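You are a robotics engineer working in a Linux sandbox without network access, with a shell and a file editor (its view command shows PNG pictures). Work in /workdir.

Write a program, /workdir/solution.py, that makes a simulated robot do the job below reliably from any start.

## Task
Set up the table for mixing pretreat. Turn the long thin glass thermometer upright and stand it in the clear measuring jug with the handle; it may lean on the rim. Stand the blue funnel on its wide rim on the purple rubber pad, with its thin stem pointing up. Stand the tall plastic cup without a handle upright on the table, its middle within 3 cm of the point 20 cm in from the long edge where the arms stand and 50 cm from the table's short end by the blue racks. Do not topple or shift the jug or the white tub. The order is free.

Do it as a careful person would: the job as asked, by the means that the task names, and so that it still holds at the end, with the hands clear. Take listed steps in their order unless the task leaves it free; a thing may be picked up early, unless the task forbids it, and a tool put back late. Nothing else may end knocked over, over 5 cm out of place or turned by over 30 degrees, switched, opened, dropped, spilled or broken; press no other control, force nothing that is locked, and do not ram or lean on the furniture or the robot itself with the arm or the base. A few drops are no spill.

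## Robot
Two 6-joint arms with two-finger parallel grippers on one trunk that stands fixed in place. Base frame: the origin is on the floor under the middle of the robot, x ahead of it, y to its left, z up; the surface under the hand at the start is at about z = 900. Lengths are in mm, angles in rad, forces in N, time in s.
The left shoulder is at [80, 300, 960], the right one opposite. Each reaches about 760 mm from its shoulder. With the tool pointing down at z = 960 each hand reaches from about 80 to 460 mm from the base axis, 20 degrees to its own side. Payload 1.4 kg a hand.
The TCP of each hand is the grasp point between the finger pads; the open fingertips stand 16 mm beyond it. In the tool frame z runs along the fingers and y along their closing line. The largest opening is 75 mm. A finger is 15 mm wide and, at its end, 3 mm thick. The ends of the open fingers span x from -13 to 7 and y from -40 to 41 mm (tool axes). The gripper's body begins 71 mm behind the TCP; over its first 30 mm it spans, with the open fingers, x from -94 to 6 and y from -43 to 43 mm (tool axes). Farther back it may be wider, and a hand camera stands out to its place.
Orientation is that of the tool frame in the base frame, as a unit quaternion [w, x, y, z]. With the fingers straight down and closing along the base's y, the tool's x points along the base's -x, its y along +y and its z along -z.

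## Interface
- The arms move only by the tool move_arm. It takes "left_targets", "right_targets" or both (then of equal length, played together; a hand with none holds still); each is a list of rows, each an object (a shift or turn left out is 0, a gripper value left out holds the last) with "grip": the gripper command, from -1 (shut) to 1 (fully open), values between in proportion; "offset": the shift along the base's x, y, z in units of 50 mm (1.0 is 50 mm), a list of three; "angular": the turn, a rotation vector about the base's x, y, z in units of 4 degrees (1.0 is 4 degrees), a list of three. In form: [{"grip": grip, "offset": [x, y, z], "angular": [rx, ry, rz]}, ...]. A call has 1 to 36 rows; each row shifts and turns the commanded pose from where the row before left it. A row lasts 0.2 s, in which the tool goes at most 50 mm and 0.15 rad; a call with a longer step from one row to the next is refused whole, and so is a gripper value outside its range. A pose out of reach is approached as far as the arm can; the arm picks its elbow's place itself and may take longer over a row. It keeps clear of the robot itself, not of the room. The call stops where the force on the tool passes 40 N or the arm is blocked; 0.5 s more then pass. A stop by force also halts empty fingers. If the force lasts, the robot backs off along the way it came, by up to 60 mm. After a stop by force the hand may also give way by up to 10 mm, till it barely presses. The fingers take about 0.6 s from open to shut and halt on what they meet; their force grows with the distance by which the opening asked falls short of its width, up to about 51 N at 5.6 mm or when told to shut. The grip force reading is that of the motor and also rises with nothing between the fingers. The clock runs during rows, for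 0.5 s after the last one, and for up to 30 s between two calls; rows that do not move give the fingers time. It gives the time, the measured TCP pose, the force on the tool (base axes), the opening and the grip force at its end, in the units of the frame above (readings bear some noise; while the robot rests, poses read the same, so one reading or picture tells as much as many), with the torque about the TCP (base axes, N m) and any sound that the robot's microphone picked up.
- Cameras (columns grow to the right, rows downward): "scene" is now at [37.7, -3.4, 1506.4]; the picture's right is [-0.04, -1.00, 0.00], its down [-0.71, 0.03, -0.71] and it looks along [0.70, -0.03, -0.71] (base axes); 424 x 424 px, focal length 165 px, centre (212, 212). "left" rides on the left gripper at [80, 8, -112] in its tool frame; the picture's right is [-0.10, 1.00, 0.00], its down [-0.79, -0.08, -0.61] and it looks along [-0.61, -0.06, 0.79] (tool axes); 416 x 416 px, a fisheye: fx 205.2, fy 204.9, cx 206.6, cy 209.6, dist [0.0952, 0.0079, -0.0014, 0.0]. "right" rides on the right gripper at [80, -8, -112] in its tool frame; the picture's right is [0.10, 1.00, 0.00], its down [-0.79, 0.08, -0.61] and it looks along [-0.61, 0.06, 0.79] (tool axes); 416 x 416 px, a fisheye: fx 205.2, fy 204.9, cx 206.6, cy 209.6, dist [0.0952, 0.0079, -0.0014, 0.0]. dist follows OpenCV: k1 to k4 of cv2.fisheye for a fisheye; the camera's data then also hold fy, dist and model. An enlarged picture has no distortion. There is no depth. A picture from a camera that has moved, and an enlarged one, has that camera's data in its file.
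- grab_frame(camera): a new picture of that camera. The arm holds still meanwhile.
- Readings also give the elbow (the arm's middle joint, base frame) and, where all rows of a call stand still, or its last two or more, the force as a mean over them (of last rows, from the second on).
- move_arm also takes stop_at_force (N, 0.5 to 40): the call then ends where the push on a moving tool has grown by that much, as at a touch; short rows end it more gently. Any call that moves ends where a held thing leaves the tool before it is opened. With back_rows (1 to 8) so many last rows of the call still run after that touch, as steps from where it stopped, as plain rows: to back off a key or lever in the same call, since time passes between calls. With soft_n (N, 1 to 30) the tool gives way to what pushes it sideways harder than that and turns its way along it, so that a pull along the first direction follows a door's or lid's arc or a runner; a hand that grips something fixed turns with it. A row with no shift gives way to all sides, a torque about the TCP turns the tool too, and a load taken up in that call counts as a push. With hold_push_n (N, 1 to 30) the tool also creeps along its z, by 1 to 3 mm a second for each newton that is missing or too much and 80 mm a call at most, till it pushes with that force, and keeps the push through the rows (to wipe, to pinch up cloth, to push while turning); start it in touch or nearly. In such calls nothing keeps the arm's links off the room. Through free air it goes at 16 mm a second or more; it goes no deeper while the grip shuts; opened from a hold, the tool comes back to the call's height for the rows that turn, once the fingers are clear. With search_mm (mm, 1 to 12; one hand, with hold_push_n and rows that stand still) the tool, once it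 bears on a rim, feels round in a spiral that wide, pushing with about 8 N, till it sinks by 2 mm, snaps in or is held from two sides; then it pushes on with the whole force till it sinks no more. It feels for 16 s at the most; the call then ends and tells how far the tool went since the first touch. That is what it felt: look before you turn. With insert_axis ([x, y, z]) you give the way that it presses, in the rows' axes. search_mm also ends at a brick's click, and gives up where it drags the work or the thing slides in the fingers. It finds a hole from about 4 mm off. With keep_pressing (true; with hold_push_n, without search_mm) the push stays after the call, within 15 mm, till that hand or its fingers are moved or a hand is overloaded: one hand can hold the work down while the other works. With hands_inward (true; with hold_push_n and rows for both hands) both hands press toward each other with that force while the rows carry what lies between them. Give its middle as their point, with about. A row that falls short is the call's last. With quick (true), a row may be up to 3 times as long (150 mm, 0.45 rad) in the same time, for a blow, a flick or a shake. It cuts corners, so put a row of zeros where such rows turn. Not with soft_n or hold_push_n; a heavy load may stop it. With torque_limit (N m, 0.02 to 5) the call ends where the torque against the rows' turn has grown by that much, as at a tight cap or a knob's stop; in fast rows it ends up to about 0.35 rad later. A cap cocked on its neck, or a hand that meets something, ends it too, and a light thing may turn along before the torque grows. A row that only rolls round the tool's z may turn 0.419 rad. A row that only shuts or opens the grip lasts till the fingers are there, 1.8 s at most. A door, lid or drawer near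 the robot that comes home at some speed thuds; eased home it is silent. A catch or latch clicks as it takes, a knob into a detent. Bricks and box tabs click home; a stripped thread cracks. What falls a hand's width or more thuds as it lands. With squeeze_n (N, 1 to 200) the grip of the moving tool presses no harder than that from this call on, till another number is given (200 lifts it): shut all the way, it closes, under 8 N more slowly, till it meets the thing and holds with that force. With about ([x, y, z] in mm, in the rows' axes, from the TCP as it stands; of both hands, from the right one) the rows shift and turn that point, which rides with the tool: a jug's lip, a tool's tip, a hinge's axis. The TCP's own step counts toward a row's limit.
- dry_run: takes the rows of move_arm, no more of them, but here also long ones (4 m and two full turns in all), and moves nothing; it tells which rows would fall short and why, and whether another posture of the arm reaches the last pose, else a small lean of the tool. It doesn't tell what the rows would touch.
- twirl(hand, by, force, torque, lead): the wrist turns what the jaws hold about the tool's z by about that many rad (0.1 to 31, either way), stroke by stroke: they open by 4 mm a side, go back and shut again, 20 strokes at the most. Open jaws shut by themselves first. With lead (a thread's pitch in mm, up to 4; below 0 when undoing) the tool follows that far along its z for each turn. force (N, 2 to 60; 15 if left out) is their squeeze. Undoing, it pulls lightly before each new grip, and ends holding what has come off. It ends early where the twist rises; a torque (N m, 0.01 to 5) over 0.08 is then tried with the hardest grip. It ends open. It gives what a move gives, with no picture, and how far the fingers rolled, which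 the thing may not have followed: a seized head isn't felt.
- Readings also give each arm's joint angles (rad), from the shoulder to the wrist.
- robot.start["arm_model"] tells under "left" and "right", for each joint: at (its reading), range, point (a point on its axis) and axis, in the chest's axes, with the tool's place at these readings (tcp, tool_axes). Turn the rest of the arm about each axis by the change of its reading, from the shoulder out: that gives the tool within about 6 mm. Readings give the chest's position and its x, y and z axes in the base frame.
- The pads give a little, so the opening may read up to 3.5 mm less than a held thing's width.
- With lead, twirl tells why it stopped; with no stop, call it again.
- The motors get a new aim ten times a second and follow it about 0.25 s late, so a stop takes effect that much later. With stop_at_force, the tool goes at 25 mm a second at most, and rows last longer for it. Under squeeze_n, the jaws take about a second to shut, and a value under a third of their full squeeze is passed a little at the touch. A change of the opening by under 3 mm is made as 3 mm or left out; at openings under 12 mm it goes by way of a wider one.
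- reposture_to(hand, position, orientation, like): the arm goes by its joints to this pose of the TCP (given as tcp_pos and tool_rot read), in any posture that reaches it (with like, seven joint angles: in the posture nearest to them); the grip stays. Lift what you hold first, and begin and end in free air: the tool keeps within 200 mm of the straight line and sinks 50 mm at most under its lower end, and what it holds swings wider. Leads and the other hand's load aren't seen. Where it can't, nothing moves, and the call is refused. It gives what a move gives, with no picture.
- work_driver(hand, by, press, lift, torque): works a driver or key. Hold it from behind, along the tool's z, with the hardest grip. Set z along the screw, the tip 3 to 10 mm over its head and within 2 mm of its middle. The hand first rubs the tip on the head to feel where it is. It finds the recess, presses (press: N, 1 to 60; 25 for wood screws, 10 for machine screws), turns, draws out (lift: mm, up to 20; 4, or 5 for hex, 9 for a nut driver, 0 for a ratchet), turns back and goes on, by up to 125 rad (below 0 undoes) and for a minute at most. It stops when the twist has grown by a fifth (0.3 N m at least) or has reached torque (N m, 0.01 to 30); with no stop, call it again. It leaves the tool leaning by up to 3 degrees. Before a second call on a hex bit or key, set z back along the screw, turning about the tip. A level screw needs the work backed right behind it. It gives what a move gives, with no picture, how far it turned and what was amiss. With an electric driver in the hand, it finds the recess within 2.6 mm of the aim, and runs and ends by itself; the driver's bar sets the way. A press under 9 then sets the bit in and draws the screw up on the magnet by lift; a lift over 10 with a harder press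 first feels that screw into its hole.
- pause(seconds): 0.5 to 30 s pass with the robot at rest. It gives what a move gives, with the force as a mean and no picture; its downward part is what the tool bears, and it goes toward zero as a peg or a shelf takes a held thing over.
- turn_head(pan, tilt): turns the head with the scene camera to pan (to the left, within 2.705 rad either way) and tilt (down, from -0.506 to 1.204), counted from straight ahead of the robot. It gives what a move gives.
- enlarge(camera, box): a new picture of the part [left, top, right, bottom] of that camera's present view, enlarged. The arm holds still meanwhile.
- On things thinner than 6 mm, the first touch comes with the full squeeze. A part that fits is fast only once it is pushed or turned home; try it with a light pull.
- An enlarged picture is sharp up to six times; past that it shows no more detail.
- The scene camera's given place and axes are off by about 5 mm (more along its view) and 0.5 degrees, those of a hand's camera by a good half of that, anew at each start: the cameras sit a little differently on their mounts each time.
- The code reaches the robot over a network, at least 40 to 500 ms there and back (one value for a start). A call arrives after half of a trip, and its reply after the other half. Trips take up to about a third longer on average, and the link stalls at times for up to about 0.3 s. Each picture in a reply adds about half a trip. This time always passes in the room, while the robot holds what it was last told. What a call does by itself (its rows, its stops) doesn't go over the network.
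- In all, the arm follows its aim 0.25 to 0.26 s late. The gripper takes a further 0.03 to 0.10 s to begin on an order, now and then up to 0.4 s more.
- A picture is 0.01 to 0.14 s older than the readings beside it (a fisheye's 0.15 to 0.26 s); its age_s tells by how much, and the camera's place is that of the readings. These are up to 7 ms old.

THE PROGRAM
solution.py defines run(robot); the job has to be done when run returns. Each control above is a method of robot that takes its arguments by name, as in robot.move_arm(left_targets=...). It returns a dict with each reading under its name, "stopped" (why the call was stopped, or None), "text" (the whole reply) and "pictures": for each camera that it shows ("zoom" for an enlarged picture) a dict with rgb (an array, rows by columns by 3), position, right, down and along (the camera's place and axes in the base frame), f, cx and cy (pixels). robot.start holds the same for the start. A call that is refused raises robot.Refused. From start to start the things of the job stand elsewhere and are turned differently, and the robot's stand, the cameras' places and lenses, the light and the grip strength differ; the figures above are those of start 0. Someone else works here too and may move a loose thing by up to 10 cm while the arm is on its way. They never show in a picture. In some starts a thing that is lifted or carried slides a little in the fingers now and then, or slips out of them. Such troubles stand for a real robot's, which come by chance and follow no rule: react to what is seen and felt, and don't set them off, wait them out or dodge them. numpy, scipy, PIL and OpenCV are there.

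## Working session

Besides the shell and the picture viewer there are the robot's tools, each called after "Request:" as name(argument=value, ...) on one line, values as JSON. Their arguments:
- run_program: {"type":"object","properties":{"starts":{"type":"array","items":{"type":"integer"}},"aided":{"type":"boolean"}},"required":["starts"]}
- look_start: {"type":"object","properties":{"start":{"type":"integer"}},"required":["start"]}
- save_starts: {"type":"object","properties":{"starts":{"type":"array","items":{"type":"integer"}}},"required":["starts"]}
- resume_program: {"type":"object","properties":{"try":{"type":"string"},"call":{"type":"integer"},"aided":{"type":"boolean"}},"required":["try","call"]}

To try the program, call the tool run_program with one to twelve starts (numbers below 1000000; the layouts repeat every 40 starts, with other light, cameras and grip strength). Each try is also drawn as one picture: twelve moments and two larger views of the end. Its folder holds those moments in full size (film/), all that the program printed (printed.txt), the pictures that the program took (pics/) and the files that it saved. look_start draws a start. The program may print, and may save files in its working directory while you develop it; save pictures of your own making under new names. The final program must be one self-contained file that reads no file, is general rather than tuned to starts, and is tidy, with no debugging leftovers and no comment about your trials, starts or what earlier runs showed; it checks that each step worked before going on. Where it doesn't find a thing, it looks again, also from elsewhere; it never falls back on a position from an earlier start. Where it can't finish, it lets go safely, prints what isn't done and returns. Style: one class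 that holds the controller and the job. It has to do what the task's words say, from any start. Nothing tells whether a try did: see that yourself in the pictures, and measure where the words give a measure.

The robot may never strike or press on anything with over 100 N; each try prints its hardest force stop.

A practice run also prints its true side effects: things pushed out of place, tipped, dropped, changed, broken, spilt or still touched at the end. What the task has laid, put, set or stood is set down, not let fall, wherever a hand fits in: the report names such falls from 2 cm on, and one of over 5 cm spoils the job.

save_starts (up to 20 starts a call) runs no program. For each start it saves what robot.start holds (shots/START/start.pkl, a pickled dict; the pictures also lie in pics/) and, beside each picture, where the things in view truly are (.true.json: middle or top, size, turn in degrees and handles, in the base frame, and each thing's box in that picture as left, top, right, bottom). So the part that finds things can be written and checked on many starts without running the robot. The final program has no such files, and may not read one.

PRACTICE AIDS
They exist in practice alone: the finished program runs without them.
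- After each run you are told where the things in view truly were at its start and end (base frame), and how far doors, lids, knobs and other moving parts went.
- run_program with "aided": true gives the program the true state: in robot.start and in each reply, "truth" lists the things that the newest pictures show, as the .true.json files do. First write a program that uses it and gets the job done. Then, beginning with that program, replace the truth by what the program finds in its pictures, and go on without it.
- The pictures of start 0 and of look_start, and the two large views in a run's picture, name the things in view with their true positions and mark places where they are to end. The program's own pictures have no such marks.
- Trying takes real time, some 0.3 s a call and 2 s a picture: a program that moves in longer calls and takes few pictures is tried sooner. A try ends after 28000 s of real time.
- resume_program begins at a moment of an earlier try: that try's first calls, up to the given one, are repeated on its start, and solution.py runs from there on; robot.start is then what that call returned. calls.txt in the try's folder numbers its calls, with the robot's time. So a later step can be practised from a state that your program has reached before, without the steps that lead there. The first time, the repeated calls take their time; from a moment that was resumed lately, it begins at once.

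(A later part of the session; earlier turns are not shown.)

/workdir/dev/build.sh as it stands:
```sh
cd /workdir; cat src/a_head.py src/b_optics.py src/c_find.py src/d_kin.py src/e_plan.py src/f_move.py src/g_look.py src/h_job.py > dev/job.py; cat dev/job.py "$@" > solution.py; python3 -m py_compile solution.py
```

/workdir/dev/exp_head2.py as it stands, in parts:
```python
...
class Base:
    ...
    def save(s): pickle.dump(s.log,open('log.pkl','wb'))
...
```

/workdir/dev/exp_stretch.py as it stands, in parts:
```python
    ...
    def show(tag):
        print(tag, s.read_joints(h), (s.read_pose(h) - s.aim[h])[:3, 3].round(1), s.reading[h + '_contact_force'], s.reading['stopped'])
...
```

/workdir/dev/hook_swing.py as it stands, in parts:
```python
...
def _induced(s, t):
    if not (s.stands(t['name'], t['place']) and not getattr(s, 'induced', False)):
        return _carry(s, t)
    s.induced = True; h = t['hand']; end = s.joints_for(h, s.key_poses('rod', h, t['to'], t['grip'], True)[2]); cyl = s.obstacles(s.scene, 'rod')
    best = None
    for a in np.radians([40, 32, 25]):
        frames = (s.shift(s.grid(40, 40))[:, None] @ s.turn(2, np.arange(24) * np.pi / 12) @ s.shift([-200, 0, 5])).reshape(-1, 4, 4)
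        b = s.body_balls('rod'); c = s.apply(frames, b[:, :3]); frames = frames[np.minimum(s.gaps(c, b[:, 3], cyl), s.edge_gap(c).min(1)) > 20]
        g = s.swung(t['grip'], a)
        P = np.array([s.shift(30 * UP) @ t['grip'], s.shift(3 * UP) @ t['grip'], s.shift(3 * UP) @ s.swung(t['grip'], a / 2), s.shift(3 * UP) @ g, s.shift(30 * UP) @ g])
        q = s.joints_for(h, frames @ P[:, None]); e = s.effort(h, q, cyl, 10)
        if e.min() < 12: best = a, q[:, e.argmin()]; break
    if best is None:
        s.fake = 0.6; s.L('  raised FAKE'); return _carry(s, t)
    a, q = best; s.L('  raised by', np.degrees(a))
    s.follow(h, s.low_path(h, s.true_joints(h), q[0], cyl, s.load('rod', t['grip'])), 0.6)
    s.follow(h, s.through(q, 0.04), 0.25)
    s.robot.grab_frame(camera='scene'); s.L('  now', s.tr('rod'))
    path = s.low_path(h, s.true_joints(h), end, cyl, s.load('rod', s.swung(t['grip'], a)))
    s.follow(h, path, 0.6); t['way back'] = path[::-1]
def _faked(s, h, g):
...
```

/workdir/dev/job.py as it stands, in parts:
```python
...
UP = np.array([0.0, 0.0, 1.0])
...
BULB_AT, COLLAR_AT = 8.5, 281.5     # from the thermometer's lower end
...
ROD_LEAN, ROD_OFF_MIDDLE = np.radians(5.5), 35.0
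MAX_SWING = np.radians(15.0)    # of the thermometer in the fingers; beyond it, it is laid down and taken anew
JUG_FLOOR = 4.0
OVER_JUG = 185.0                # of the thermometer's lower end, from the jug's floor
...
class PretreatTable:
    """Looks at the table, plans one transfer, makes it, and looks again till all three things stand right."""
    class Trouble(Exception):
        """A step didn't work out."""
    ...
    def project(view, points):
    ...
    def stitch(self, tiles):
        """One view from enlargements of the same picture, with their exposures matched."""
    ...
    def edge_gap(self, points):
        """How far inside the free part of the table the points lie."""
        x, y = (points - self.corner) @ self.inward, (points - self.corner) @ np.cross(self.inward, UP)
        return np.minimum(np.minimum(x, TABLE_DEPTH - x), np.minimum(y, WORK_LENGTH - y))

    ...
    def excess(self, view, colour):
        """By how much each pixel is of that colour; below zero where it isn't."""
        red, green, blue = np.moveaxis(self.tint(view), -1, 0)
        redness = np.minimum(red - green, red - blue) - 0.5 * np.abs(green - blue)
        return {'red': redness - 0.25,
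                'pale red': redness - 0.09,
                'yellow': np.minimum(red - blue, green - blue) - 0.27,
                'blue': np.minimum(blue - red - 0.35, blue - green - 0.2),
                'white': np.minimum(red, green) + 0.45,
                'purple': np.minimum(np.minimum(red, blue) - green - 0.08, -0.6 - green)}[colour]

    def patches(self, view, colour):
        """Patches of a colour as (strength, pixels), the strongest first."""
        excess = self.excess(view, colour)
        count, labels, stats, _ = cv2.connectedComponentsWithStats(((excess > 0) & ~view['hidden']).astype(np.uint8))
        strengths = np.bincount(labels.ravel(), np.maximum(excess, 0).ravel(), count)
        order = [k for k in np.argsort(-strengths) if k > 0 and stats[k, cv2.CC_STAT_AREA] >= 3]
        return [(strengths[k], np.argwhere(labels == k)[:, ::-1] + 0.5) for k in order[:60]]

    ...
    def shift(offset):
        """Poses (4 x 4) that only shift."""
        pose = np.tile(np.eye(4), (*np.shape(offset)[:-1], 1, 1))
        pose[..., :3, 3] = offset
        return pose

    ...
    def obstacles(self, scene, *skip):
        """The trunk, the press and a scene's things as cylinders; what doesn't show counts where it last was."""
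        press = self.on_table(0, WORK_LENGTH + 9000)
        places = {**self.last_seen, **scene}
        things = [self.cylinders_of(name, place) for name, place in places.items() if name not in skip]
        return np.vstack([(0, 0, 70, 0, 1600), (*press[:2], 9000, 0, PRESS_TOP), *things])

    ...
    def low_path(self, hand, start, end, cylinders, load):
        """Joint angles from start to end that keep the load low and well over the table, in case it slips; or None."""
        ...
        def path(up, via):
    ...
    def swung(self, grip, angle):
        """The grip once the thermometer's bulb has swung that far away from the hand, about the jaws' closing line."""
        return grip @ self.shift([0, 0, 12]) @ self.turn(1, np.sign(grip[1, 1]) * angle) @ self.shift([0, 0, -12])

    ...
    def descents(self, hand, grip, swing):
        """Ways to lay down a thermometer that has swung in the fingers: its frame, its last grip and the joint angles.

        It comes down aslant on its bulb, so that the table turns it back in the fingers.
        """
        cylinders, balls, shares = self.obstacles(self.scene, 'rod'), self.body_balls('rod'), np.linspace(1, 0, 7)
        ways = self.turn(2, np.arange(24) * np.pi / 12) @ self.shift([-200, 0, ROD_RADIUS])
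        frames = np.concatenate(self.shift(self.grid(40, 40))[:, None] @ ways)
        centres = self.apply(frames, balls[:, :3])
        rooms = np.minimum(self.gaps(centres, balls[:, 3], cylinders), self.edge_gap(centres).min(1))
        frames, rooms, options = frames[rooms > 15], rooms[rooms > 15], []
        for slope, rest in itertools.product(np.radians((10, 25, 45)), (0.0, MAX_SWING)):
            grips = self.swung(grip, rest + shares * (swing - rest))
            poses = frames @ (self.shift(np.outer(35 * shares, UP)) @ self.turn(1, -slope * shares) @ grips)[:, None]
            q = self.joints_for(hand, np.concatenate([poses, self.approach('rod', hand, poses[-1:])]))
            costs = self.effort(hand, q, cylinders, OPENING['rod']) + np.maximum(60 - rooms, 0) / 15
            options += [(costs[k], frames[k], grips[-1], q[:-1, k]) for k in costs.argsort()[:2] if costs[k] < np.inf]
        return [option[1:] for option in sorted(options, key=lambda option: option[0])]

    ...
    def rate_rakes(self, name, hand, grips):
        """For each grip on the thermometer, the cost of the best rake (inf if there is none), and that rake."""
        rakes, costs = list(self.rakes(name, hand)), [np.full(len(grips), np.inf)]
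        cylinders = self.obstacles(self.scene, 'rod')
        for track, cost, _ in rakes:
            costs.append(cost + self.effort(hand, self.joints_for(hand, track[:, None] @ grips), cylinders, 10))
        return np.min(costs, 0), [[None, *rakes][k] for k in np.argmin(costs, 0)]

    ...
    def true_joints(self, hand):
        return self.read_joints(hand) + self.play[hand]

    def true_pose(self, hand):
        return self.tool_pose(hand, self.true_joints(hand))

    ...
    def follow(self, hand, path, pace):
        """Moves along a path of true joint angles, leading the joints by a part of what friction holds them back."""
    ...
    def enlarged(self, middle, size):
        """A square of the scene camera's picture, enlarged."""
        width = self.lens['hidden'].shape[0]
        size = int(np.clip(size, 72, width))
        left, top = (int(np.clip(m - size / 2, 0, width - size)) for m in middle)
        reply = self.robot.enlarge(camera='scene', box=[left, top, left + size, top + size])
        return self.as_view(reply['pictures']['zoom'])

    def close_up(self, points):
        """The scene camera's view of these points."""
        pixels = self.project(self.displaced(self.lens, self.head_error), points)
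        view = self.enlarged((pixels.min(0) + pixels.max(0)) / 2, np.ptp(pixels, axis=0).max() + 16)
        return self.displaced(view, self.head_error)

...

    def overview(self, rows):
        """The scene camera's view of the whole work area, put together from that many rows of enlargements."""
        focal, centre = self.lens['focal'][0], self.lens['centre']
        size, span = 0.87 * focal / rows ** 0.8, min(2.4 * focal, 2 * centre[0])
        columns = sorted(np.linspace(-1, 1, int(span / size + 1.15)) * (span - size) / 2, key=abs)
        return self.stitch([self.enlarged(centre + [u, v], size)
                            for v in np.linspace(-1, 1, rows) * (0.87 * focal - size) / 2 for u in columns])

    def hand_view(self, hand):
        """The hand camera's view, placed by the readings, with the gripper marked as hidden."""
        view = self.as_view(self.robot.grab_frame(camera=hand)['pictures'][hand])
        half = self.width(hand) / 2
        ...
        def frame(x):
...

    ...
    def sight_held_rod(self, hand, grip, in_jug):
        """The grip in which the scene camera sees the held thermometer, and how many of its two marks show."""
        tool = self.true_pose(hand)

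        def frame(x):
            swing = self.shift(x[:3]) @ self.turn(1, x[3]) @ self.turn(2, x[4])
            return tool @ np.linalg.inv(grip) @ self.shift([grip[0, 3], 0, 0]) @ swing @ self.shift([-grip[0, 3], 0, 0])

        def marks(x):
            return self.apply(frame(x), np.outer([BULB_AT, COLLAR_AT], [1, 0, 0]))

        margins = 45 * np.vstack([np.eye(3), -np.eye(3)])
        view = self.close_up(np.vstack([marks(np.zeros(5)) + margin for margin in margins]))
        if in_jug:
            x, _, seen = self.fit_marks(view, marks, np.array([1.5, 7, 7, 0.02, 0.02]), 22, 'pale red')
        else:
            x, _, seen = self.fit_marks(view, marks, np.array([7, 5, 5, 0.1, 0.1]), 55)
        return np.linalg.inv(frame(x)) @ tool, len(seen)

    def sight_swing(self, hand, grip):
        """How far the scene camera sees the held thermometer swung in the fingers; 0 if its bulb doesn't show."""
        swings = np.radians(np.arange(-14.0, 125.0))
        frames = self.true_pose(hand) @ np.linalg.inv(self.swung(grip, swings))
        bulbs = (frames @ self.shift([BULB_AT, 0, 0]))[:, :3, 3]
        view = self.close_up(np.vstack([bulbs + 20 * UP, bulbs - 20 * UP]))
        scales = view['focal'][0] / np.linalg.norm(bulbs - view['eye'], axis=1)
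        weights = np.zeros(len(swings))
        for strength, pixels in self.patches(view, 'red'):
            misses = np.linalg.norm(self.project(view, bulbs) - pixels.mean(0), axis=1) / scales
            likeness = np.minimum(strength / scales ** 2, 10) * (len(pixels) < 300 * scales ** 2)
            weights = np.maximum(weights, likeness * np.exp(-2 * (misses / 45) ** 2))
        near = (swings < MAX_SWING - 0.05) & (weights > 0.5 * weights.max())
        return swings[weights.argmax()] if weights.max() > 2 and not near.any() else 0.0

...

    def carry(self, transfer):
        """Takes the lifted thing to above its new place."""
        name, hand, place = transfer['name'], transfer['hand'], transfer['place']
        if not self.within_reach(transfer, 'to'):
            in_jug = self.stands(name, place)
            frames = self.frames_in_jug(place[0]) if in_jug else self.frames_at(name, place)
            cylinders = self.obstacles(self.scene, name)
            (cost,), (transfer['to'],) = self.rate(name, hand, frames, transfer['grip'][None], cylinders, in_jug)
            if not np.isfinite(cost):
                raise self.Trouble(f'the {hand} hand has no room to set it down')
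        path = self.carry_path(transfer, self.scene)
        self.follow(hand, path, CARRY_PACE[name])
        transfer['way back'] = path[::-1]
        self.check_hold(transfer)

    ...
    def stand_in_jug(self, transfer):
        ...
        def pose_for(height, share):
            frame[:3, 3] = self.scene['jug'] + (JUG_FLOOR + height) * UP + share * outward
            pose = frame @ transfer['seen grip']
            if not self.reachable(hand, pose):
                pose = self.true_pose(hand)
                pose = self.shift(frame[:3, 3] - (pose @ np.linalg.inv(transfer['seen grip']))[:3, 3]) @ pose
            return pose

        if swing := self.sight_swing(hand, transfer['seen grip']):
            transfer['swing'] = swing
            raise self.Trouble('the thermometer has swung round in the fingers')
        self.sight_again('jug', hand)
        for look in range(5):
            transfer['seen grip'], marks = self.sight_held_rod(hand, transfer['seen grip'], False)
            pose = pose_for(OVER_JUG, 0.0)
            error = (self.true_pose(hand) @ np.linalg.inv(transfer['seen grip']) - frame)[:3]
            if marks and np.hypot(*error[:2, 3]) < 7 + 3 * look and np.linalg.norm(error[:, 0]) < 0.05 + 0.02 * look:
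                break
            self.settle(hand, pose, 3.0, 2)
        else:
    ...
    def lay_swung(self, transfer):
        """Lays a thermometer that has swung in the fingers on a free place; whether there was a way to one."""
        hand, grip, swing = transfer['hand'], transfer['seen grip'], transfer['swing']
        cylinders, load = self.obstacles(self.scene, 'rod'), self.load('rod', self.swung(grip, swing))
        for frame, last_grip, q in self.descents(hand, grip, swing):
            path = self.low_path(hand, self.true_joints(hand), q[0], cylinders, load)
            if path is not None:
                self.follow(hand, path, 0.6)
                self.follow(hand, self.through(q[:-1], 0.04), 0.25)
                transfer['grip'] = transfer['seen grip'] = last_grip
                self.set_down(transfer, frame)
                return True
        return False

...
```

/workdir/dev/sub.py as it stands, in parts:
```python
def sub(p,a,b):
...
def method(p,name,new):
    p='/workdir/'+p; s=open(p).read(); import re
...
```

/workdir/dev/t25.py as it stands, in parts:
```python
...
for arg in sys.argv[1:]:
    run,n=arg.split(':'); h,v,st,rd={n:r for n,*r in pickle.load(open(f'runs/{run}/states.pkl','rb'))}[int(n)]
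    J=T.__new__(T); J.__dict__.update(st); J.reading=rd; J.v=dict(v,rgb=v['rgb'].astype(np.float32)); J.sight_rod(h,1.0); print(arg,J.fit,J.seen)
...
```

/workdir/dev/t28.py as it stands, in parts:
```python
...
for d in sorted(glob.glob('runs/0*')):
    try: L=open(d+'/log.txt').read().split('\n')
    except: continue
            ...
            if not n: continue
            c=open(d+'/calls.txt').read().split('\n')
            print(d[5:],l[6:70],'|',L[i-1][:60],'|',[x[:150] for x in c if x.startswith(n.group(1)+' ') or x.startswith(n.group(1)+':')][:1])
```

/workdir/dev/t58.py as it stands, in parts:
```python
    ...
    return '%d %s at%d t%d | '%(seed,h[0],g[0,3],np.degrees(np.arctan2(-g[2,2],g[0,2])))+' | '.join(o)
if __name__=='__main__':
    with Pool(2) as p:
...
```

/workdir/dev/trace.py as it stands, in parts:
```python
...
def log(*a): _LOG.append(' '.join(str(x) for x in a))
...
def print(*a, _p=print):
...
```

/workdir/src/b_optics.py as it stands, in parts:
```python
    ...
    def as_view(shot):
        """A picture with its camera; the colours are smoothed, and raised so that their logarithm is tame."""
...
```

View /workdir/dev/vsw.png

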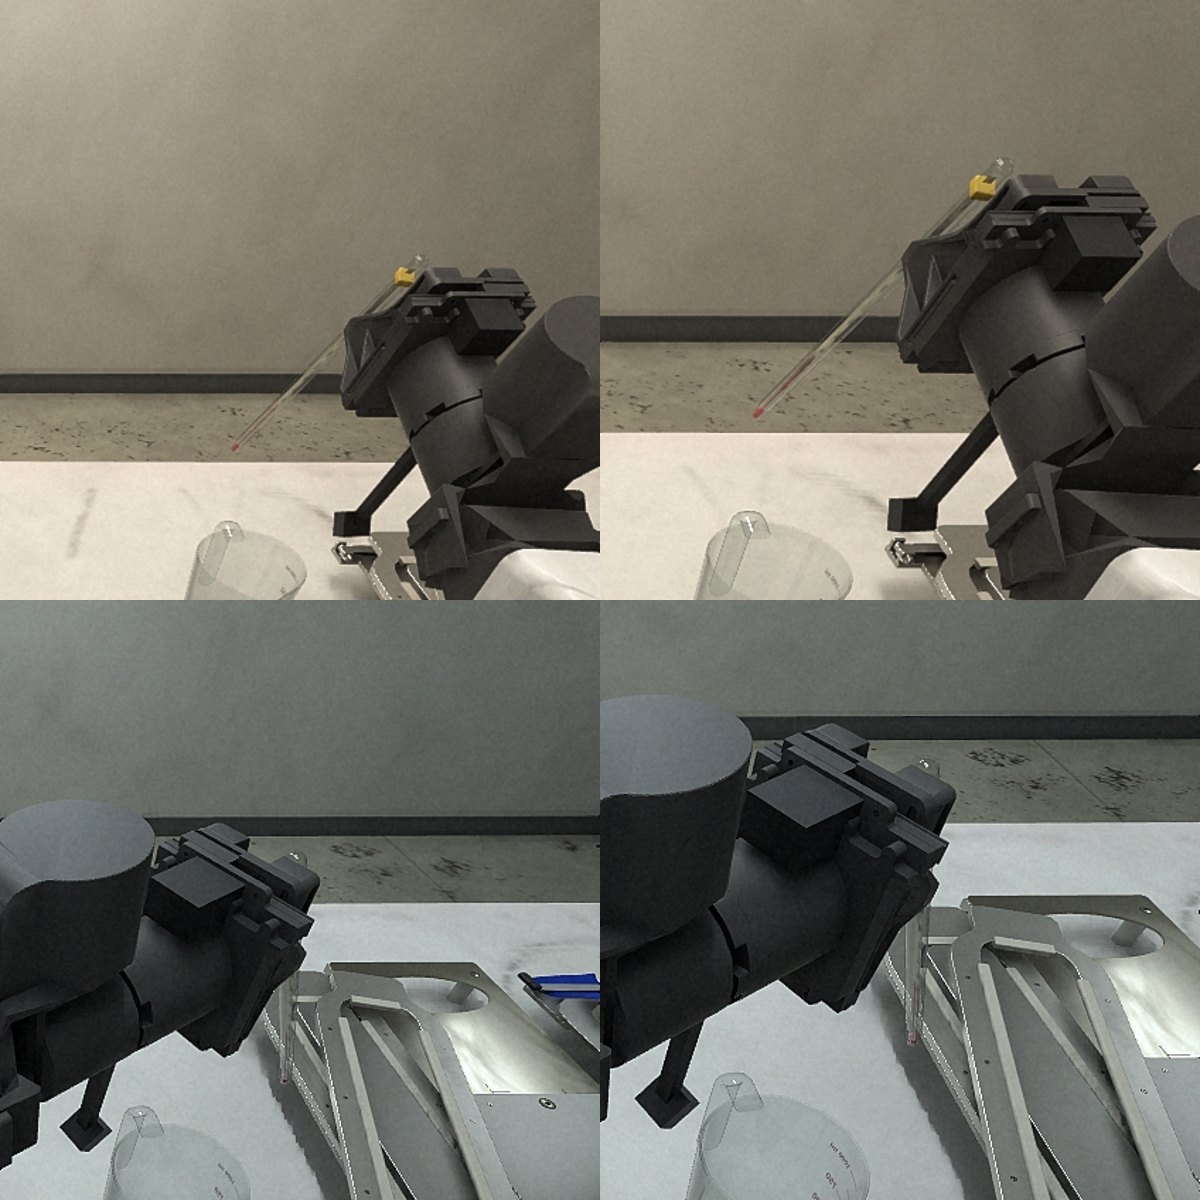

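```bash
cd /workdir && grep -n "def as_view" -A22 src/b_optics.py | cut -d- -f2-; grep -n "def tint" -A12 src/*.py | cut -d- -f3-; cat runs/065_start0/pics/123_zoom.json; cat > dev/t62.py <<'EOF'
import sys,json,glob,numpy as np
from PIL import Image
sys.path.insert(0,'dev'); import job as M
J=M.PretreatTable.__new__(M.PretreatTable)
def load(f):
    d=json.load(open(f[:-4]+'.json')); d['rgb']=np.array(Image.open(f).convert('RGB')); return J.as_view(d)
if __name__=='__main__':
  for f in sys.argv[1:]:
    v=load(f); print(f,v['rgb'].shape,v['focal'])
    for c in ('red','pale red'):
        sc=v['focal'][0]/650
        print('  ',c,[(round(float(s/sc**2),1),len(p),(p.mean(0)*600/v['rgb'].shape[0]).round().tolist()) for s,p in J.patches(v,c)[:5]])
EOF
python3 dev/t62.py runs/065_start0/pics/12[35]_zoom.png runs/065_start3/pics/0{88,90}_zoom.png
```

```text
12:    def as_view(shot):
        """A picture with its camera; the colours are smoothed, and raised so that their logarithm is tame."""
        rgb = np.asarray(shot['rgb'], np.float32)
        return {'eye': np.array(shot['position'], float),
                'axes': np.array([shot['right'], shot['down'], shot['along']], float),
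                'focal': np.array([shot['f'], shot.get('fy', shot['f'])], float),
                'centre': np.array([shot['cx'], shot['cy']], float),
                'dist': shot['dist'] if shot.get('model') == 'fisheye' else None,
                'rgb': cv2.GaussianBlur(rgb + 12, (0, 0), 0.8),
                'hidden': np.zeros(rgb.shape[:2], bool)}

    @staticmethod
    def displaced(view, change):
        """The view with its camera shifted by change[:3] and turned by change[3:6] degrees."""
        turn = Rotation.from_rotvec(change[3:6], degrees=True).as_matrix()
        return dict(view, eye=view['eye'] + change[:3], axes=view['axes'] @ turn.T)

    @staticmethod
    def project(view, points):
        d = (np.asarray(points, float) - view['eye']) @ view['axes'].T
        if view['dist'] is None:
            return view['centre'] + view['focal'] * d[..., :2] / np.maximum(d[..., 2:], 1.0)
        r = np.maximum(np.linalg.norm(d[..., :2], axis=-1, keepdims=True), 1e-9)
src/c_find.py:44:    def tint(self, view):
        """The logarithm of the view's colours against that of the bare table."""
        spots = self.on_table(*np.meshgrid(np.arange(10, TABLE_DEPTH, 15), np.arange(10, WORK_LENGTH, 15)))
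        pixels = self.project(view, spots)
        tones = self.sample(view['rgb'], pixels)[self.in_sight(view, pixels)]
        if len(tones) < 20:
            tones = view['rgb'].reshape(-1, 3)
        return np.log(view['rgb'] / np.median(tones[tones.sum(1) >= np.median(tones.sum(1))], axis=0))

    def excess(self, view, colour):
        """By how much each pixel is of that colour; below zero where it isn't."""
        red, green, blue = np.moveaxis(self.tint(view), -1, 0)
        redness = np.minimum(red - green, red - blue) - 0.5 * np.abs(green - blue)
{"position": [36.6, -0.0, 1504.5], "right": [0.0002, -1.0, 0.0], "down": [-0.7245, -0.0001, -0.6893], "along": [0.6893, 0.0001, -0.7245], "f": 451.4, "cx": -30.1, "cy": 459.6, "age_s": 0.019}runs/065_start0/pics/123_zoom.png (424, 424, 3) [451.4 451.4]Traceback (most recent call last):
  File "/workdir/dev/t62.py", line 12, in <module>
    print('  ',c,[(round(float(s/sc**2),1),len(p),(p.mean(0)*600/v['rgb'].shape[0]).round().tolist()) for s,p in J.patches(v,c)[:5]])
                                                                                                                 ~~~~~~~~~^^^^^
  File "/workdir/dev/job.py", line 345, in patches
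    excess = self.excess(view, colour)
  File "/workdir/dev/job.py", line 334, in excess
    red, green, blue = np.moveaxis(self.tint(view), -1, 0)
                                   ~~~~~~~~~^^^^^^
  File "/workdir/dev/job.py", line 325, in tint
    spots = self.on_table(*np.meshgrid(np.arange(10, TABLE_DEPTH, 15), np.arange(10, WORK_LENGTH, 15)))
  File "/workdir/dev/job.py", line 284, in on_table
    return self.corner + np.multiply.outer(x, self.inward) + np.multiply.outer(y, np.cross(self.inward, UP))
           ^^^^^^^^^^^
AttributeError: 'PretreatTable' object has no attribute 'corner'
```

```bash
cd /workdir && export OMP_NUM_THREADS=1 && cat > dev/t63.py <<'EOF'
exec(open('dev/t62.py').read().split("if __name__")[0])
import re,pickle,os
def bycall(run):
    L=[int(l.split()[0]) for l in open(run+'/calls.txt') if 'enlarge' in l or 'grab' in l]
    fs=sorted((f for f in glob.glob(run+'/pics/*.png') if '/000_' not in f),key=lambda f:int(os.path.basename(f).split('_')[0]))
    return dict(zip(L,fs)) if len(L)==len(fs) else None
def cases():
    for run in sorted(glob.glob('runs/0[3-6]*')):
        if not os.path.exists(run+'/states.pkl') or not os.path.exists(run+'/log.txt'): continue
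        B=bycall(run)
        if not B: continue
        S=pickle.load(open(run+'/states.pkl','rb'))
        if not S: continue
        st=S[-1][3]; prev=''
        for l in open(run+'/log.txt'):
            m=re.match(r'#(\d+) \S+\s+rod \[.*?\] \[.*?\] (\d) end-jug \[(.*?)\] way \[(.*?)\] mid \[(.*?)\]',l)
            if m and 'jug at' in prev:
                way=np.array(m[4].split(),float)/100; way=np.append(way,np.sqrt(1-way@way)); mid=np.array(m[5].split(),float)
                yield run,B[int(m[1])],int(m[2]),mid-141.5*way,st
            prev=l
if __name__=='__main__':
  for run,f,marks,bulb,st in cases():
    J.corner,J.inward=st['corner'],st['inward']; v=load(f); sc=v['focal'][0]/np.linalg.norm(bulb-v['eye']); at=J.project(v,bulb); o=[]
    for c in ('red','pale red'):
        P=[(s/sc**2,len(p)/sc**2,np.linalg.norm(p.mean(0)-at)/sc) for s,p in J.patches(v,c)]
        near=max([p for p in P if p[2]<15],default=(0,0,0)); far=max([p for p in P if p[2]>45 and p[1]<300],default=(0,0,0))
        o.append('%5.1f a%3.0f | other %5.1f d%3.0f'%(near[0],near[1],far[0],far[2]))
    print(run[5:].replace('start',''),marks,'sc%.2f'%sc,' || '.join(o))
EOF
python3 dev/t63.py > /tmp/t63.txt; wc -l /tmp/t63.txt; sort -k4 -n /tmp/t63.txt | awk 'NR<=45'
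```

```text
94 /tmp/t63.txt
030_1 0 sc0.82   0.0 a  0 | other  11.2 d 73 ||   0.0 a  0 | other  21.9 d 73
050_4017 0 sc0.76   0.0 a  0 | other   1.6 d187 ||   0.0 a  0 | other   8.5 d187
065_0 1 sc0.75   0.0 a  0 | other   4.5 d103 ||   0.0 a  0 | other  15.1 d103
065_3 0 sc0.94   0.0 a  0 | other   0.0 d  0 ||   0.0 a  0 | other   2.4 d110
039_83 2 sc0.91   5.3 a 37 | other   0.0 d  0 ||  12.8 a 60 | other   0.1 d168
047_2039 2 sc0.83   5.8 a 41 | other   0.0 d  0 ||  14.3 a 74 | other   0.5 d 89
034_43 2 sc0.86   7.1 a 40 | other   0.0 d  0 ||  15.6 a 68 | other   0.0 d  0
033_64 2 sc0.76   7.9 a 52 | other   0.0 d  0 ||  18.3 a 90 | other   0.0 d  0
036_1232 2 sc0.78   7.9 a 49 | other   0.0 d  0 ||  18.3 a 88 | other   0.0 d 55
048_4016 2 sc0.85   8.2 a 46 | other   0.0 d  0 ||  17.7 a 81 | other   0.2 d 50
030_39 2 sc0.85   8.3 a 49 | other   0.0 d  0 ||  18.0 a 78 | other   0.0 d 51
033_48 2 sc0.86   8.3 a 48 | other   0.0 d  0 ||  18.1 a 82 | other   0.7 d 49
050_4016 2 sc0.84   8.3 a 42 | other   0.0 d  0 ||  18.0 a 80 | other   0.1 d 78
034_53 2 sc0.87   8.4 a 46 | other   0.0 d  0 ||  18.1 a 81 | other   0.1 d 49
030_27 2 sc0.84   8.9 a 49 | other   0.0 d  0 ||  19.2 a 83 | other   1.6 d 60
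050_4017 2 sc0.76   9.1 a 52 | other   0.0 d  0 ||  20.0 a 91 | other   0.1 d 93
062_6019 2 sc0.86   9.1 a 46 | other   0.0 d  0 ||  18.5 a 78 | other   0.0 d  0
064_0 2 sc0.77   9.1 a 52 | other   0.0 d  0 ||  19.6 a 86 | other   0.1 d 52
034_50 2 sc0.79   9.4 a 48 | other   0.0 d  0 ||  19.6 a 84 | other   0.2 d 51
047_2066 2 sc0.81   9.4 a 49 | other   0.0 d  0 ||  19.3 a 82 | other   0.0 d  0
034_49 2 sc0.84   9.6 a 53 | other   0.0 d  0 ||  20.1 a 87 | other   3.1 d 59
034_52 2 sc0.84   9.8 a 50 | other   0.0 d  0 ||  20.7 a 87 | other   0.2 d 68
047_2044 2 sc0.83   9.9 a 48 | other   0.0 d  0 ||  20.1 a 83 | other   0.7 d 56
064_15 2 sc0.76  10.0 a 51 | other   0.0 d  0 ||  20.7 a 91 | other   0.0 d  0
030_1 2 sc0.81  10.1 a 52 | other   0.0 d  0 ||  20.3 a 85 | other   0.3 d 55
064_3 2 sc0.92  10.2 a 41 | other   0.0 d  0 ||  19.2 a 77 | other   0.3 d 49
034_47 2 sc0.83  10.9 a 54 | other   0.0 d  0 ||  21.6 a 87 | other   1.1 d 64
057_2026 2 sc0.81  11.1 a 55 | other   0.0 d  0 ||  22.2 a 86 | other   0.8 d 58
050_4015 2 sc0.76  11.2 a 57 | other   0.0 d  0 ||  22.5 a 91 | other   0.1 d 50
065_1 2 sc0.81  11.2 a 50 | other   0.0 d  0 ||  21.6 a 84 | other   0.1 d 84
047_2069 2 sc0.80  11.3 a 56 | other   0.0 d  0 ||  22.7 a 94 | other   0.6 d 54
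065_3 2 sc0.92  11.3 a 42 | other   0.0 d  0 ||  20.6 a 74 | other   0.5 d 65
032_28 2 sc0.76  11.4 a 50 | other   0.0 d  0 ||  22.5 a 92 | other   0.1 d 50
048_4028 2 sc0.77  11.4 a 55 | other   0.0 d  0 ||  22.8 a 92 | other   0.0 d 54
048_4037 2 sc0.75  11.5 a 57 | other   0.0 d  0 ||  23.8 a105 | other   0.0 d  0
039_99 2 sc0.86  11.7 a 53 | other   0.0 d  0 ||  22.1 a 87 | other   1.1 d 64
033_57 1 sc0.77  12.0 a 54 | other   0.0 d  0 ||  23.4 a 91 | other   0.0 d  0
048_4015 2 sc0.76  12.1 a 53 | other   0.0 d  0 ||  23.6 a 91 | other   0.0 d  0
062_5016 2 sc0.84  12.1 a 55 | other   0.0 d  0 ||  23.4 a 87 | other   2.3 d 74
047_2030 2 sc0.82  12.4 a 46 | other   0.0 d  0 ||  21.9 a 74 | other   0.5 d 80
033_68 2 sc0.77  12.7 a 57 | other   0.0 d  0 ||  24.5 a 94 | other   0.1 d 61
050_4024 2 sc0.77  12.8 a 57 | other   0.0 d  0 ||  24.6 a 89 | other   4.0 d 61
048_4024 2 sc0.77  12.9 a 59 | other   0.0 d  0 ||  24.6 a 94 | other   3.2 d 65
047_2038 2 sc0.78  13.0 a 59 | other   0.0 d  0 ||  24.3 a 91 | other   0.0 d  0
039_113 2 sc0.77  13.1 a 55 | other   0.0 d  0 ||  24.8 a 94 | other   0.0 d 50
```

```bash
cd /workdir && grep -n "def find_lying_rod" -B22 -A30 src/c_find.py | cut -d- -f2-; python3 - <<'EOF'
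from PIL import Image
fs=['runs/065_start0/pics/%s_zoom.png'%k for k in (151,152,154,155)]
W=Image.new('RGB',(1000,1000))
for k,f in enumerate(fs): W.paste(Image.open(f).resize((500,500)),(k%2*500,k//2*500))
W.save('dev/vsw.png')
EOF
```

```text
        """How far the point lies outside the pad, seen from above; below zero inside it."""
        offset = point - pad[0]
        return np.maximum(abs(offset @ pad[1]) - PAD_SIZE[0] / 2, abs(offset @ np.cross(pad[1], UP)) - PAD_SIZE[1] / 2)

    def find_pad(self, view):
        """The middle of the pad's top and the way of its length: where it covers most purple and least bare table."""
        step = 2.5
        xs, ys = np.meshgrid(np.arange(0, TABLE_DEPTH, step), np.arange(0, WORK_LENGTH, step))
        spots = self.on_table(xs, ys) + PAD_SIZE[2] * UP
        pixels = self.project(view, spots - 4 * UP)
        purple, white = ((self.sample(self.excess(view, colour), pixels) > 0) & self.in_sight(view, pixels)
                         for colour in ('purple', 'white'))
        votes = cv2.morphologyEx(purple.astype(np.float32), cv2.MORPH_OPEN, np.ones((2, 2))) - white
        around = spots[:73, :73] - spots[36, 36]
        best = 1200 / step ** 2, None
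        for way in self.heading(np.radians(np.arange(0.0, 180.0, 4.0))):
            shape = (self.pad_gap((0, way), around) < 2).astype(np.float32)
            cover = cv2.filter2D(votes, -1, shape, borderType=cv2.BORDER_CONSTANT)
            if cover.max() > best[0]:
                best = cover.max(), (spots[cover > 0.98 * cover.max()].mean(0), way)
        return best[1]

181:    def find_lying_rod(self, view):
        """The lower end of the thermometer and its direction, where it lies on the table."""
        marks, lit = [], dict(view, hidden=view['hidden'] | (self.tint(view)[..., 0] < -1.2))
        for colour in ('red', 'yellow'):
            spots = [(strength, self.cast(view, pixels.mean(0), TABLE_Z + ROD_RADIUS), len(pixels))
                     for strength, pixels in self.patches(lit, colour)]
            marks.append([(strength, p) for strength, p, count in spots if self.edge_gap(p) > -100
                          and count * (np.linalg.norm(p - view['eye']) / view['focal'][0]) ** 2 < 700])
        pairs = [(a * b, bulb, collar) for a, bulb in marks[0] for b, collar in marks[1]
                 if abs(np.linalg.norm(collar - bulb) - COLLAR_AT + BULB_AT) < 20
                 and self.edge_gap((bulb + collar) / 2) > 0]
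        if not pairs:
            return None
        _, bulb, collar = max(pairs, key=lambda pair: pair[0])
        way = self.unit(collar - bulb)
        return (bulb + collar) / 2 - way * (BULB_AT + COLLAR_AT) / 2, way

    def find_standing_rod(self, view, jug):
        """The lower end of the thermometer and its direction, where its shaft runs from its collar into the jug."""
        floor = jug + [(x, y, 10) for x in range(-48, 49, 2) for y in range(-48, 49, 2) if np.hypot(x, y) < 49]
        best = MIN_MERIT['rod'], None
        for (_, pixels), side in itertools.product(self.patches(view, 'yellow')[:3], (-1, 1)):
            ray = self.ray(view, pixels.mean(0))
            nearest = (floor - view['eye']) @ ray
            spare = (COLLAR_AT - 5) ** 2 - np.sum((floor - view['eye']) ** 2, 1) + nearest ** 2
            ways = self.unit(view['eye'] + np.outer(nearest + side * np.sqrt(np.maximum(spare, 0)), ray) - floor)
            fits = (spare > 0) & (ways[:, 2] > 0.75) & (np.hypot(*(floor + ways * 135 / ways[:, 2:] - jug).T[:2]) < 68)
            if fits.any():
                ends, ways = floor[fits, None], ways[fits, None]
                across = SHAFT_RADIUS * self.unit(np.cross(ways, view['eye'] - ends))
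                axis = ends + np.arange(5, COLLAR_AT - 20, 5)[:, None] * ways
```

View /workdir/dev/vsw.png

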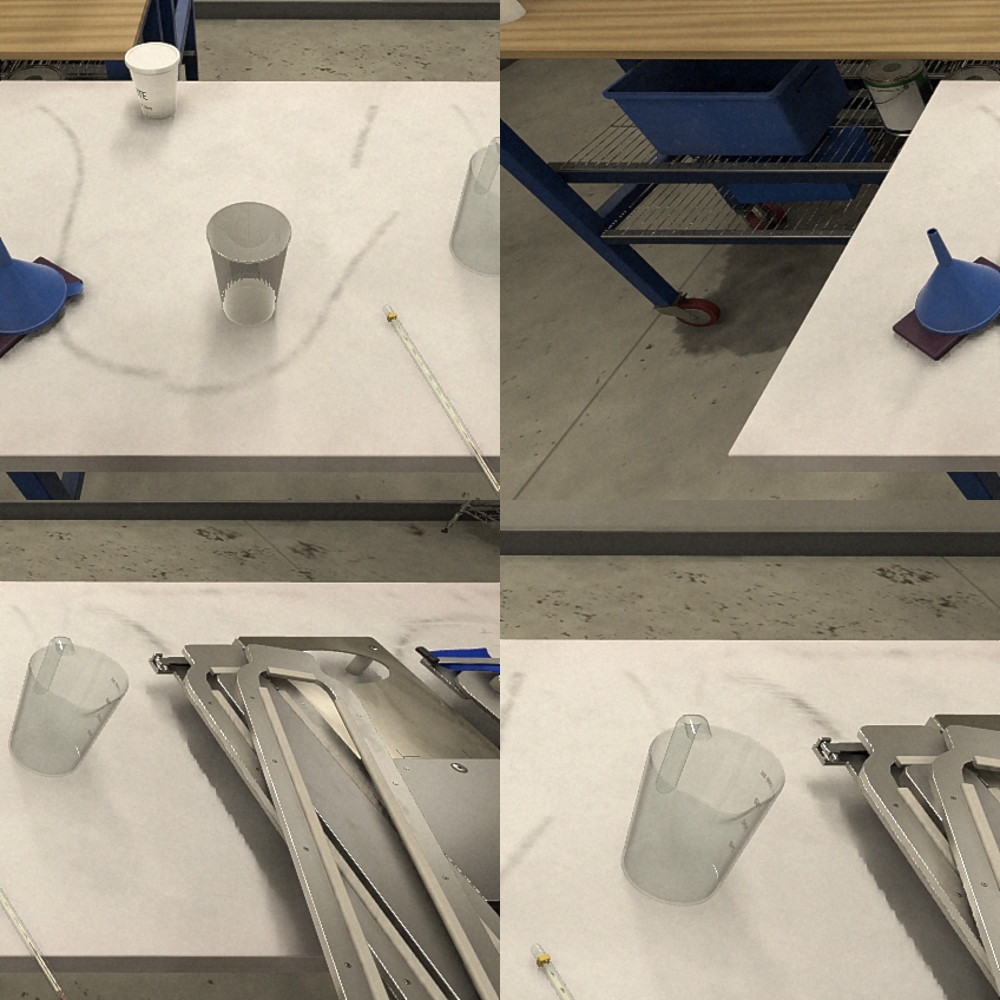

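```bash
cd /workdir && grep -n "def stitch" -A22 src/*.py | cut -d- -f3-; grep -n "sight_held_rod\|marks" src/h_job.py dev/trace.py | cut -c1-170
```

```text
src/b_optics.py:153:    def stitch(self, tiles):
        """One view from enlargements of the same picture, with their exposures matched."""
        focal = tiles[0]['focal']
        corners = np.array([(np.array(c) - t['centre']) * focal / t['focal']
                            for t in tiles for c in ((0, 0), t['hidden'].shape[::-1])])
        centre, size = -corners.min(0), tuple(int(n) for n in np.ptp(corners, axis=0))
        total, weights = np.zeros((*size[::-1], 3), np.float32), np.zeros((*size[::-1], 1), np.float32)
        for tile in tiles:
            scale = focal / tile['focal']
            warp = np.c_[np.diag(scale), centre - scale * tile['centre'] + (scale - 1) / 2]
            tone = cv2.warpAffine(np.log(tile['rgb']), warp, size, borderMode=cv2.BORDER_REPLICATE)
            cover = cv2.dilate(cv2.warpAffine(np.ones(tile['hidden'].shape, np.uint8), warp, size), np.ones((5, 5)))
            weight = np.minimum(cv2.distanceTransform(cover, cv2.DIST_L1, 3), 200)[..., None] ** 2
            shared = (weights * weight)[..., 0] > 0
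            if shared.any():
                tone += np.median(total[shared] / weights[shared] - tone[shared], axis=0)
            total += tone * weight
            weights += weight
        return dict(tiles[0], centre=centre, rgb=np.exp(total / np.maximum(weights, 1e-6)), hidden=weights[..., 0] < 5)

src/h_job.py:180:            transfer['seen grip'], marks = self.sight_held_rod(hand, transfer['seen grip'], False)
src/h_job.py:183:            if marks and np.hypot(*error[:2, 3]) < 7 + 3 * look and np.linalg.norm(error[:, 0]) < 0.05 + 0.02 * look:
src/h_job.py:195:        transfer['seen grip'], marks = self.sight_held_rod(hand, felt_grip, True)
src/h_job.py:196:        share = 1.0 if marks == 2 else 0.7
src/h_job.py:226:        transfer['seen grip'], marks = self.sight_held_rod(hand, transfer['seen grip'], False)
src/h_job.py:227:        if not marks:
dev/trace.py:40:    def fit_marks(s, view, marks, spread, *a):
dev/trace.py:41:        x, lee, m = super().fit_marks(view, marks, spread, *a); s.fit = x, m; s.seen = m
dev/trace.py:42:        if view['dist'] is None: _VIEWS.append((s.robot.n, (view['rgb'] - 12).clip(0, 255).astype(np.uint8), view['hidden'], s.project(view, np.vstack([ma
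dev/trace.py:61:    def sight_held_rod(s, h, g, j):
dev/trace.py:62:        r = super().sight_held_rod(h, g, j); x, m = s.fit; f = s.true_pose(h) @ np.linalg.inv(r[0])
```

```bash
cd /workdir && export OMP_NUM_THREADS=1 && python3 - <<'EOF'
import sys; sys.path.insert(0,'dev')
from sub import *
method('src/g_look.py','overview','''    def overview(self, rows):
        """The scene camera's view of the whole work area, put together from that many rows of enlargements.

        With more than one row, it also takes in what overhangs the near edge.
        """
        focal, centre = self.lens['focal'][0], self.lens['centre']
        size, span = 0.87 * focal / rows ** 0.8, min(2.4 * focal, 2 * centre[0])
        columns = sorted(np.linspace(-1, 1, int(span / size + 1.15)) * (span - size) / 2, key=abs)
        return self.stitch([self.enlarged(centre + [u, v], size)
                            for v in (size - 0.87 * focal) / 2 + 0.94 * size * np.arange(rows) for u in columns])
''')
sub('src/g_look.py','''sees the held thermometer, and how many of its two marks show."""''','''sees the held thermometer, and the colours of its marks that show."""''')
sub('src/g_look.py','return np.linalg.inv(frame(x)) @ tool, len(seen)','return np.linalg.inv(frame(x)) @ tool, seen')
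method('src/g_look.py','sight_swing','''    def sight_swing(self, hand, grip):
        """How far the scene camera sees the held thermometer swung in the fingers; 0 if its bulb doesn't show."""
        best = 1.0, 0.0
        for swings in np.radians([np.arange(8.0, 64.0), np.arange(60.0, 116.0)]):
            frames = self.true_pose(hand) @ np.linalg.inv(self.swung(grip, swings))
            bulbs = (frames @ self.shift([BULB_AT, 0, 0]))[:, :3, 3]
            view = self.close_up(np.vstack([bulbs + 20 * UP, bulbs - 20 * UP]))
            scales = view['focal'][0] / np.linalg.norm(bulbs - view['eye'], axis=1)
            for strength, pixels in self.patches(view, 'pale red'):
                misses = np.linalg.norm(self.project(view, bulbs) - pixels.mean(0), axis=1) / scales
                likeness = np.minimum(strength / scales ** 2, 20) * (len(pixels) < 300 * scales ** 2)
                best = max(best, *zip(likeness * np.exp(-2 * (misses / 45) ** 2), swings))
        return best[1]
''')
sub('src/h_job.py','''        if swing := self.sight_swing(hand, transfer['seen grip']):
            transfer['swing'] = swing
            raise self.Trouble('the thermometer has swung round in the fingers')
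''','')
sub('src/h_job.py','''            transfer['seen grip'], marks = self.sight_held_rod(hand, transfer['seen grip'], False)
            pose = pose_for(OVER_JUG, 0.0)
''','''            shows = self.check_rod(transfer)
            pose = pose_for(OVER_JUG, 0.0)
''')
sub('src/h_job.py','if marks and np.hypot(*error[:2, 3])','if shows and np.hypot(*error[:2, 3])')
sub('src/h_job.py','share = 1.0 if marks == 2 else 0.7','share = 1.0 if len(marks) == 2 else 0.7')
sub('src/h_job.py','''        transfer['seen grip'], marks = self.sight_held_rod(hand, transfer['seen grip'], False)
        if not marks:
            raise self.Trouble('it does not show in the hand')
''','''        if not self.check_rod(transfer):
            raise self.Trouble('it does not show in the hand')
''')
sub('src/h_job.py','''    def carry(self, transfer):
''','''    def check_rod(self, transfer):
        """Makes sure that the thermometer hasn't swung in the fingers, and notes how it sits; whether it shows."""
        hand = transfer['hand']
        grip, marks = self.sight_held_rod(hand, transfer['seen grip'], False)
        if 'red' not in marks and (swing := self.sight_swing(hand, transfer['seen grip'])):
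            transfer['swing'] = swing
            raise self.Trouble('the thermometer has swung round in the fingers')
        transfer['seen grip'] = grip
        return bool(marks)

    def carry(self, transfer):
''')
sub('src/a_head.py','MAX_SWING = np.radians(15.0)    # of the thermometer in the fingers; beyond it, it is laid down and taken anew\n','')
sub('src/e_plan.py','itertools.product(np.radians((10, 25, 45)), (0.0, MAX_SWING))','itertools.product(np.radians((10, 25, 45)), np.radians((0, 15)))')
sub('src/h_job.py','''        cylinders, load = self.obstacles(self.scene, 'rod'), self.load('rod', self.swung(grip, swing))
''','''        cylinders = self.obstacles(self.scene, 'rod')
        load = np.vstack([self.load('rod', self.swung(grip, swing + doubt)) for doubt in (-0.12, 0.12)])
''')
sub('src/c_find.py','self.edge_gap(p) > -100','self.edge_gap(p) > -140')
s=open('dev/hook_swing.py').read()
s=s.replace("t['way back'] = path[::-1]","t['way back'] = np.vstack([path[::-1], q[::-1], p0[::-1]])").replace("s.follow(h, s.low_path(h, s.true_joints(h), q[0], cyl, s.load('rod', t['grip'])), 0.6)","p0 = s.low_path(h, s.true_joints(h), q[0], cyl, s.load('rod', t['grip'])); s.follow(h, p0, 0.6)")
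open('dev/hook_swing.py','w').write(s)
EOF
sh dev/build.sh dev/trace.py dev/hook_swing.py; awk 'length>120' dev/job.py; python3 dev/t58.py 0 40 | grep -c NO;  python3 dev/t58.py 0 40 | grep NO
```

```text
0
```

Request:
run_program(starts=[0,3,17,20], aided=true)

```text
start 0: the program ran to its end; ended at 370 s after 171 calls; force stops 0; side effects: none; picture: runs/066_start0/film.png
truly, at the start (base frame, mm): lab thermometer middle [449.0, -94.0, 905.0], turned -45.0 degrees; measuring jug middle [621.0, -336.0, 972.0], turned -3.0 degrees; funnel middle [686.0, -15.0, 962.0], turned -116.0 degrees; rubber pad middle [500.0, 301.0, 906.0], turned 146.0 degrees; plastic cup middle [677.0, 376.0, 970.0], turned -126.0 degrees; white table far end top [680.0, -20.0, 900.0], turned 0.0 degrees; white ink tub middle [963.0, 170.0, 954.0], turned -148.0 degrees; sleeve hoop middle [427.0, -604.0, 989.0], turned -16.0 degrees; sleeve hoop middle [443.0, -610.0, 974.0], turned 0.0 degrees; bar clamp middle [322.0, -804.0, 791.0], turned 0.0 degrees; sleeve platen middle [473.0, -809.0, 941.0], turned 0.0 degrees
truly, at the end (base frame, mm): lab thermometer middle [568.0, -299.0, 1053.0], turned 138.0 degrees; measuring jug middle [621.0, -336.0, 972.0], turned -3.0 degrees; funnel middle [504.0, 287.0, 974.0], turned -72.0 degrees; rubber pad middle [500.0, 301.0, 906.0], turned 146.0 degrees; plastic cup middle [510.0, -4.0, 970.0], turned -166.0 degrees; white table far end top [680.0, -20.0, 900.0], turned 0.0 degrees; white ink tub middle [963.0, 170.0, 954.0], turned -148.0 degrees; sleeve hoop middle [427.0, -604.0, 989.0], turned -16.0 degrees; bar clamp middle [322.0, -804.0, 791.0], turned 0.0 degrees; sleeve hoop middle [443.0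, -610.0, 974.0], turned 0.0 degrees
truly, parts that move: second cuff lock turns from 0 (shut) to 100 (open) degrees: -1 at the start, -1 to -1 on the way, -1 at the end
Moving the rod: the thermometer has swung round in the fingers
Moving the rod: the right arm stopped: stopped in row 1 (right hand): the held thing left the tool; the commanded pose is now the measured one
The table is set.

start 3: the program ran to its end; ended at 326 s after 157 calls; force stops 0; side effects: none; picture: runs/066_start3/film.png
truly, at the start (base frame, mm): lab thermometer middle [425.0, 23.0, 905.0], turned 78.0 degrees; measuring jug middle [374.0, -219.0, 972.0], turned 7.0 degrees; funnel middle [583.0, 103.0, 962.0], turned 93.0 degrees; rubber pad middle [425.0, 329.0, 906.0], turned -111.0 degrees; plastic cup middle [669.0, 311.0, 970.0], turned -103.0 degrees; white table far end top [680.0, 80.0, 900.0], turned 0.0 degrees; white ink tub middle [803.0, 178.0, 954.0], turned 50.0 degrees; sleeve hoop middle [427.0, -504.0, 989.0], turned -16.0 degrees; sleeve hoop middle [443.0, -510.0, 974.0], turned 0.0 degrees; bar clamp middle [322.0, -704.0, 791.0], turned 0.0 degrees; sleeve platen middle [473.0, -709.0, 941.0], turned 0.0 degrees; clamp jaw middle [259.0, -704.0, 774.0], slid to 0.5 (shut 0.0, open -105.0)
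truly, at the end (base frame, mm): lab thermometer middle [321.0, -187.0, 1053.0], turned 136.0 degrees; measuring jug middle [374.0, -219.0, 972.0], turned 7.0 degrees; funnel middle [418.0, 335.0, 974.0], turned 117.0 degrees; rubber pad middle [425.0, 329.0, 906.0], turned -111.0 degrees; plastic cup middle [504.0, 92.0, 970.0], turned -117.0 degrees; white table far end top [680.0, 80.0, 900.0], turned 0.0 degrees; white ink tub middle [803.0, 178.0, 954.0], turned 50.0 degrees; bar clamp middle [322.0, -704.0, 791.0], turned 0.0 degrees; sleeve hoop middle [427.0, -504.0, 989.0], turned -16.0 degrees; sleeve hoop middle [443.0, -510.0, 974.0], turned 0.0 degrees
truly, parts that move: clamp jaw slides from 0 (shut) to -105 (open) mm: 0.5 at the start, 0.5 to 0.5 on the way, 0.5 at the end
Moving the rod: the thermometer has swung round in the fingers
The table is set.

start 17: the program ran to its end; ended at 601 s after 271 calls; force stops 0; side effects: none; picture: runs/066_start17/film.png
truly, at the start (base frame, mm): lab thermometer middle [507.0, -211.0, 905.0], turned 78.0 degrees; measuring jug middle [693.0, -313.0, 972.0], turned 112.0 degrees; funnel middle [710.0, -85.0, 962.0], turned 41.0 degrees; rubber pad middle [640.0, 201.0, 906.0], turned -94.0 degrees; plastic cup middle [797.0, 100.0, 970.0], turned 0.0 degrees; white table far end top [730.0, -170.0, 900.0], turned 0.0 degrees; white ink tub middle [1040.0, -100.0, 954.0], turned -23.0 degrees
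truly, at the end (base frame, mm): lab thermometer middle [647.0, -327.0, 1053.0], turned -173.0 degrees; measuring jug middle [693.0, -313.0, 972.0], turned 112.0 degrees; funnel middle [638.0, 207.0, 974.0], turned 66.0 degrees; rubber pad middle [640.0, 201.0, 906.0], turned -94.0 degrees; plastic cup middle [559.0, -156.0, 970.0], turned -71.0 degrees; white table far end top [730.0, -170.0, 900.0], turned 0.0 degrees; white ink tub middle [1040.0, -100.0, 954.0], turned -23.0 degrees
truly, parts that move: second cuff lock turns from 0 (shut) to 100 (open) degrees: -1 at the start, -1 to -1 on the way, -1 at the end
Drawing the cup nearer: the left hand does not see the cup where it was
Moving the rod: the thermometer has swung round in the fingers
The table is set.

start 20: the program ran to its end; ended at 306 s after 167 calls; force stops 0; side effects: none; picture: runs/066_start20/film.png
truly, at the start (base frame, mm): lab thermometer middle [470.0, -44.0, 905.0], turned 115.0 degrees; measuring jug middle [505.0, -457.0, 972.0], turned -134.0 degrees; funnel middle [647.0, -135.0, 962.0], turned -86.0 degrees; rubber pad middle [430.0, 204.0, 906.0], turned -112.0 degrees; plastic cup middle [714.0, 119.0, 970.0], turned -5.0 degrees; white table far end top [730.0, -170.0, 900.0], turned 0.0 degrees; white ink tub middle [886.0, 42.0, 954.0], turned 163.0 degrees
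truly, at the end (base frame, mm): lab thermometer middle [463.0, -447.0, 1053.0], turned -177.0 degrees; measuring jug middle [505.0, -457.0, 972.0], turned -134.0 degrees; funnel middle [436.0, 200.0, 974.0], turned -47.0 degrees; rubber pad middle [430.0, 204.0, 906.0], turned -112.0 degrees; plastic cup middle [545.0, -156.0, 970.0], turned -29.0 degrees; white ink tub middle [886.0, 42.0, 954.0], turned 163.0 degrees
Moving the rod: the thermometer has swung round in the fingers
The table is set.
```

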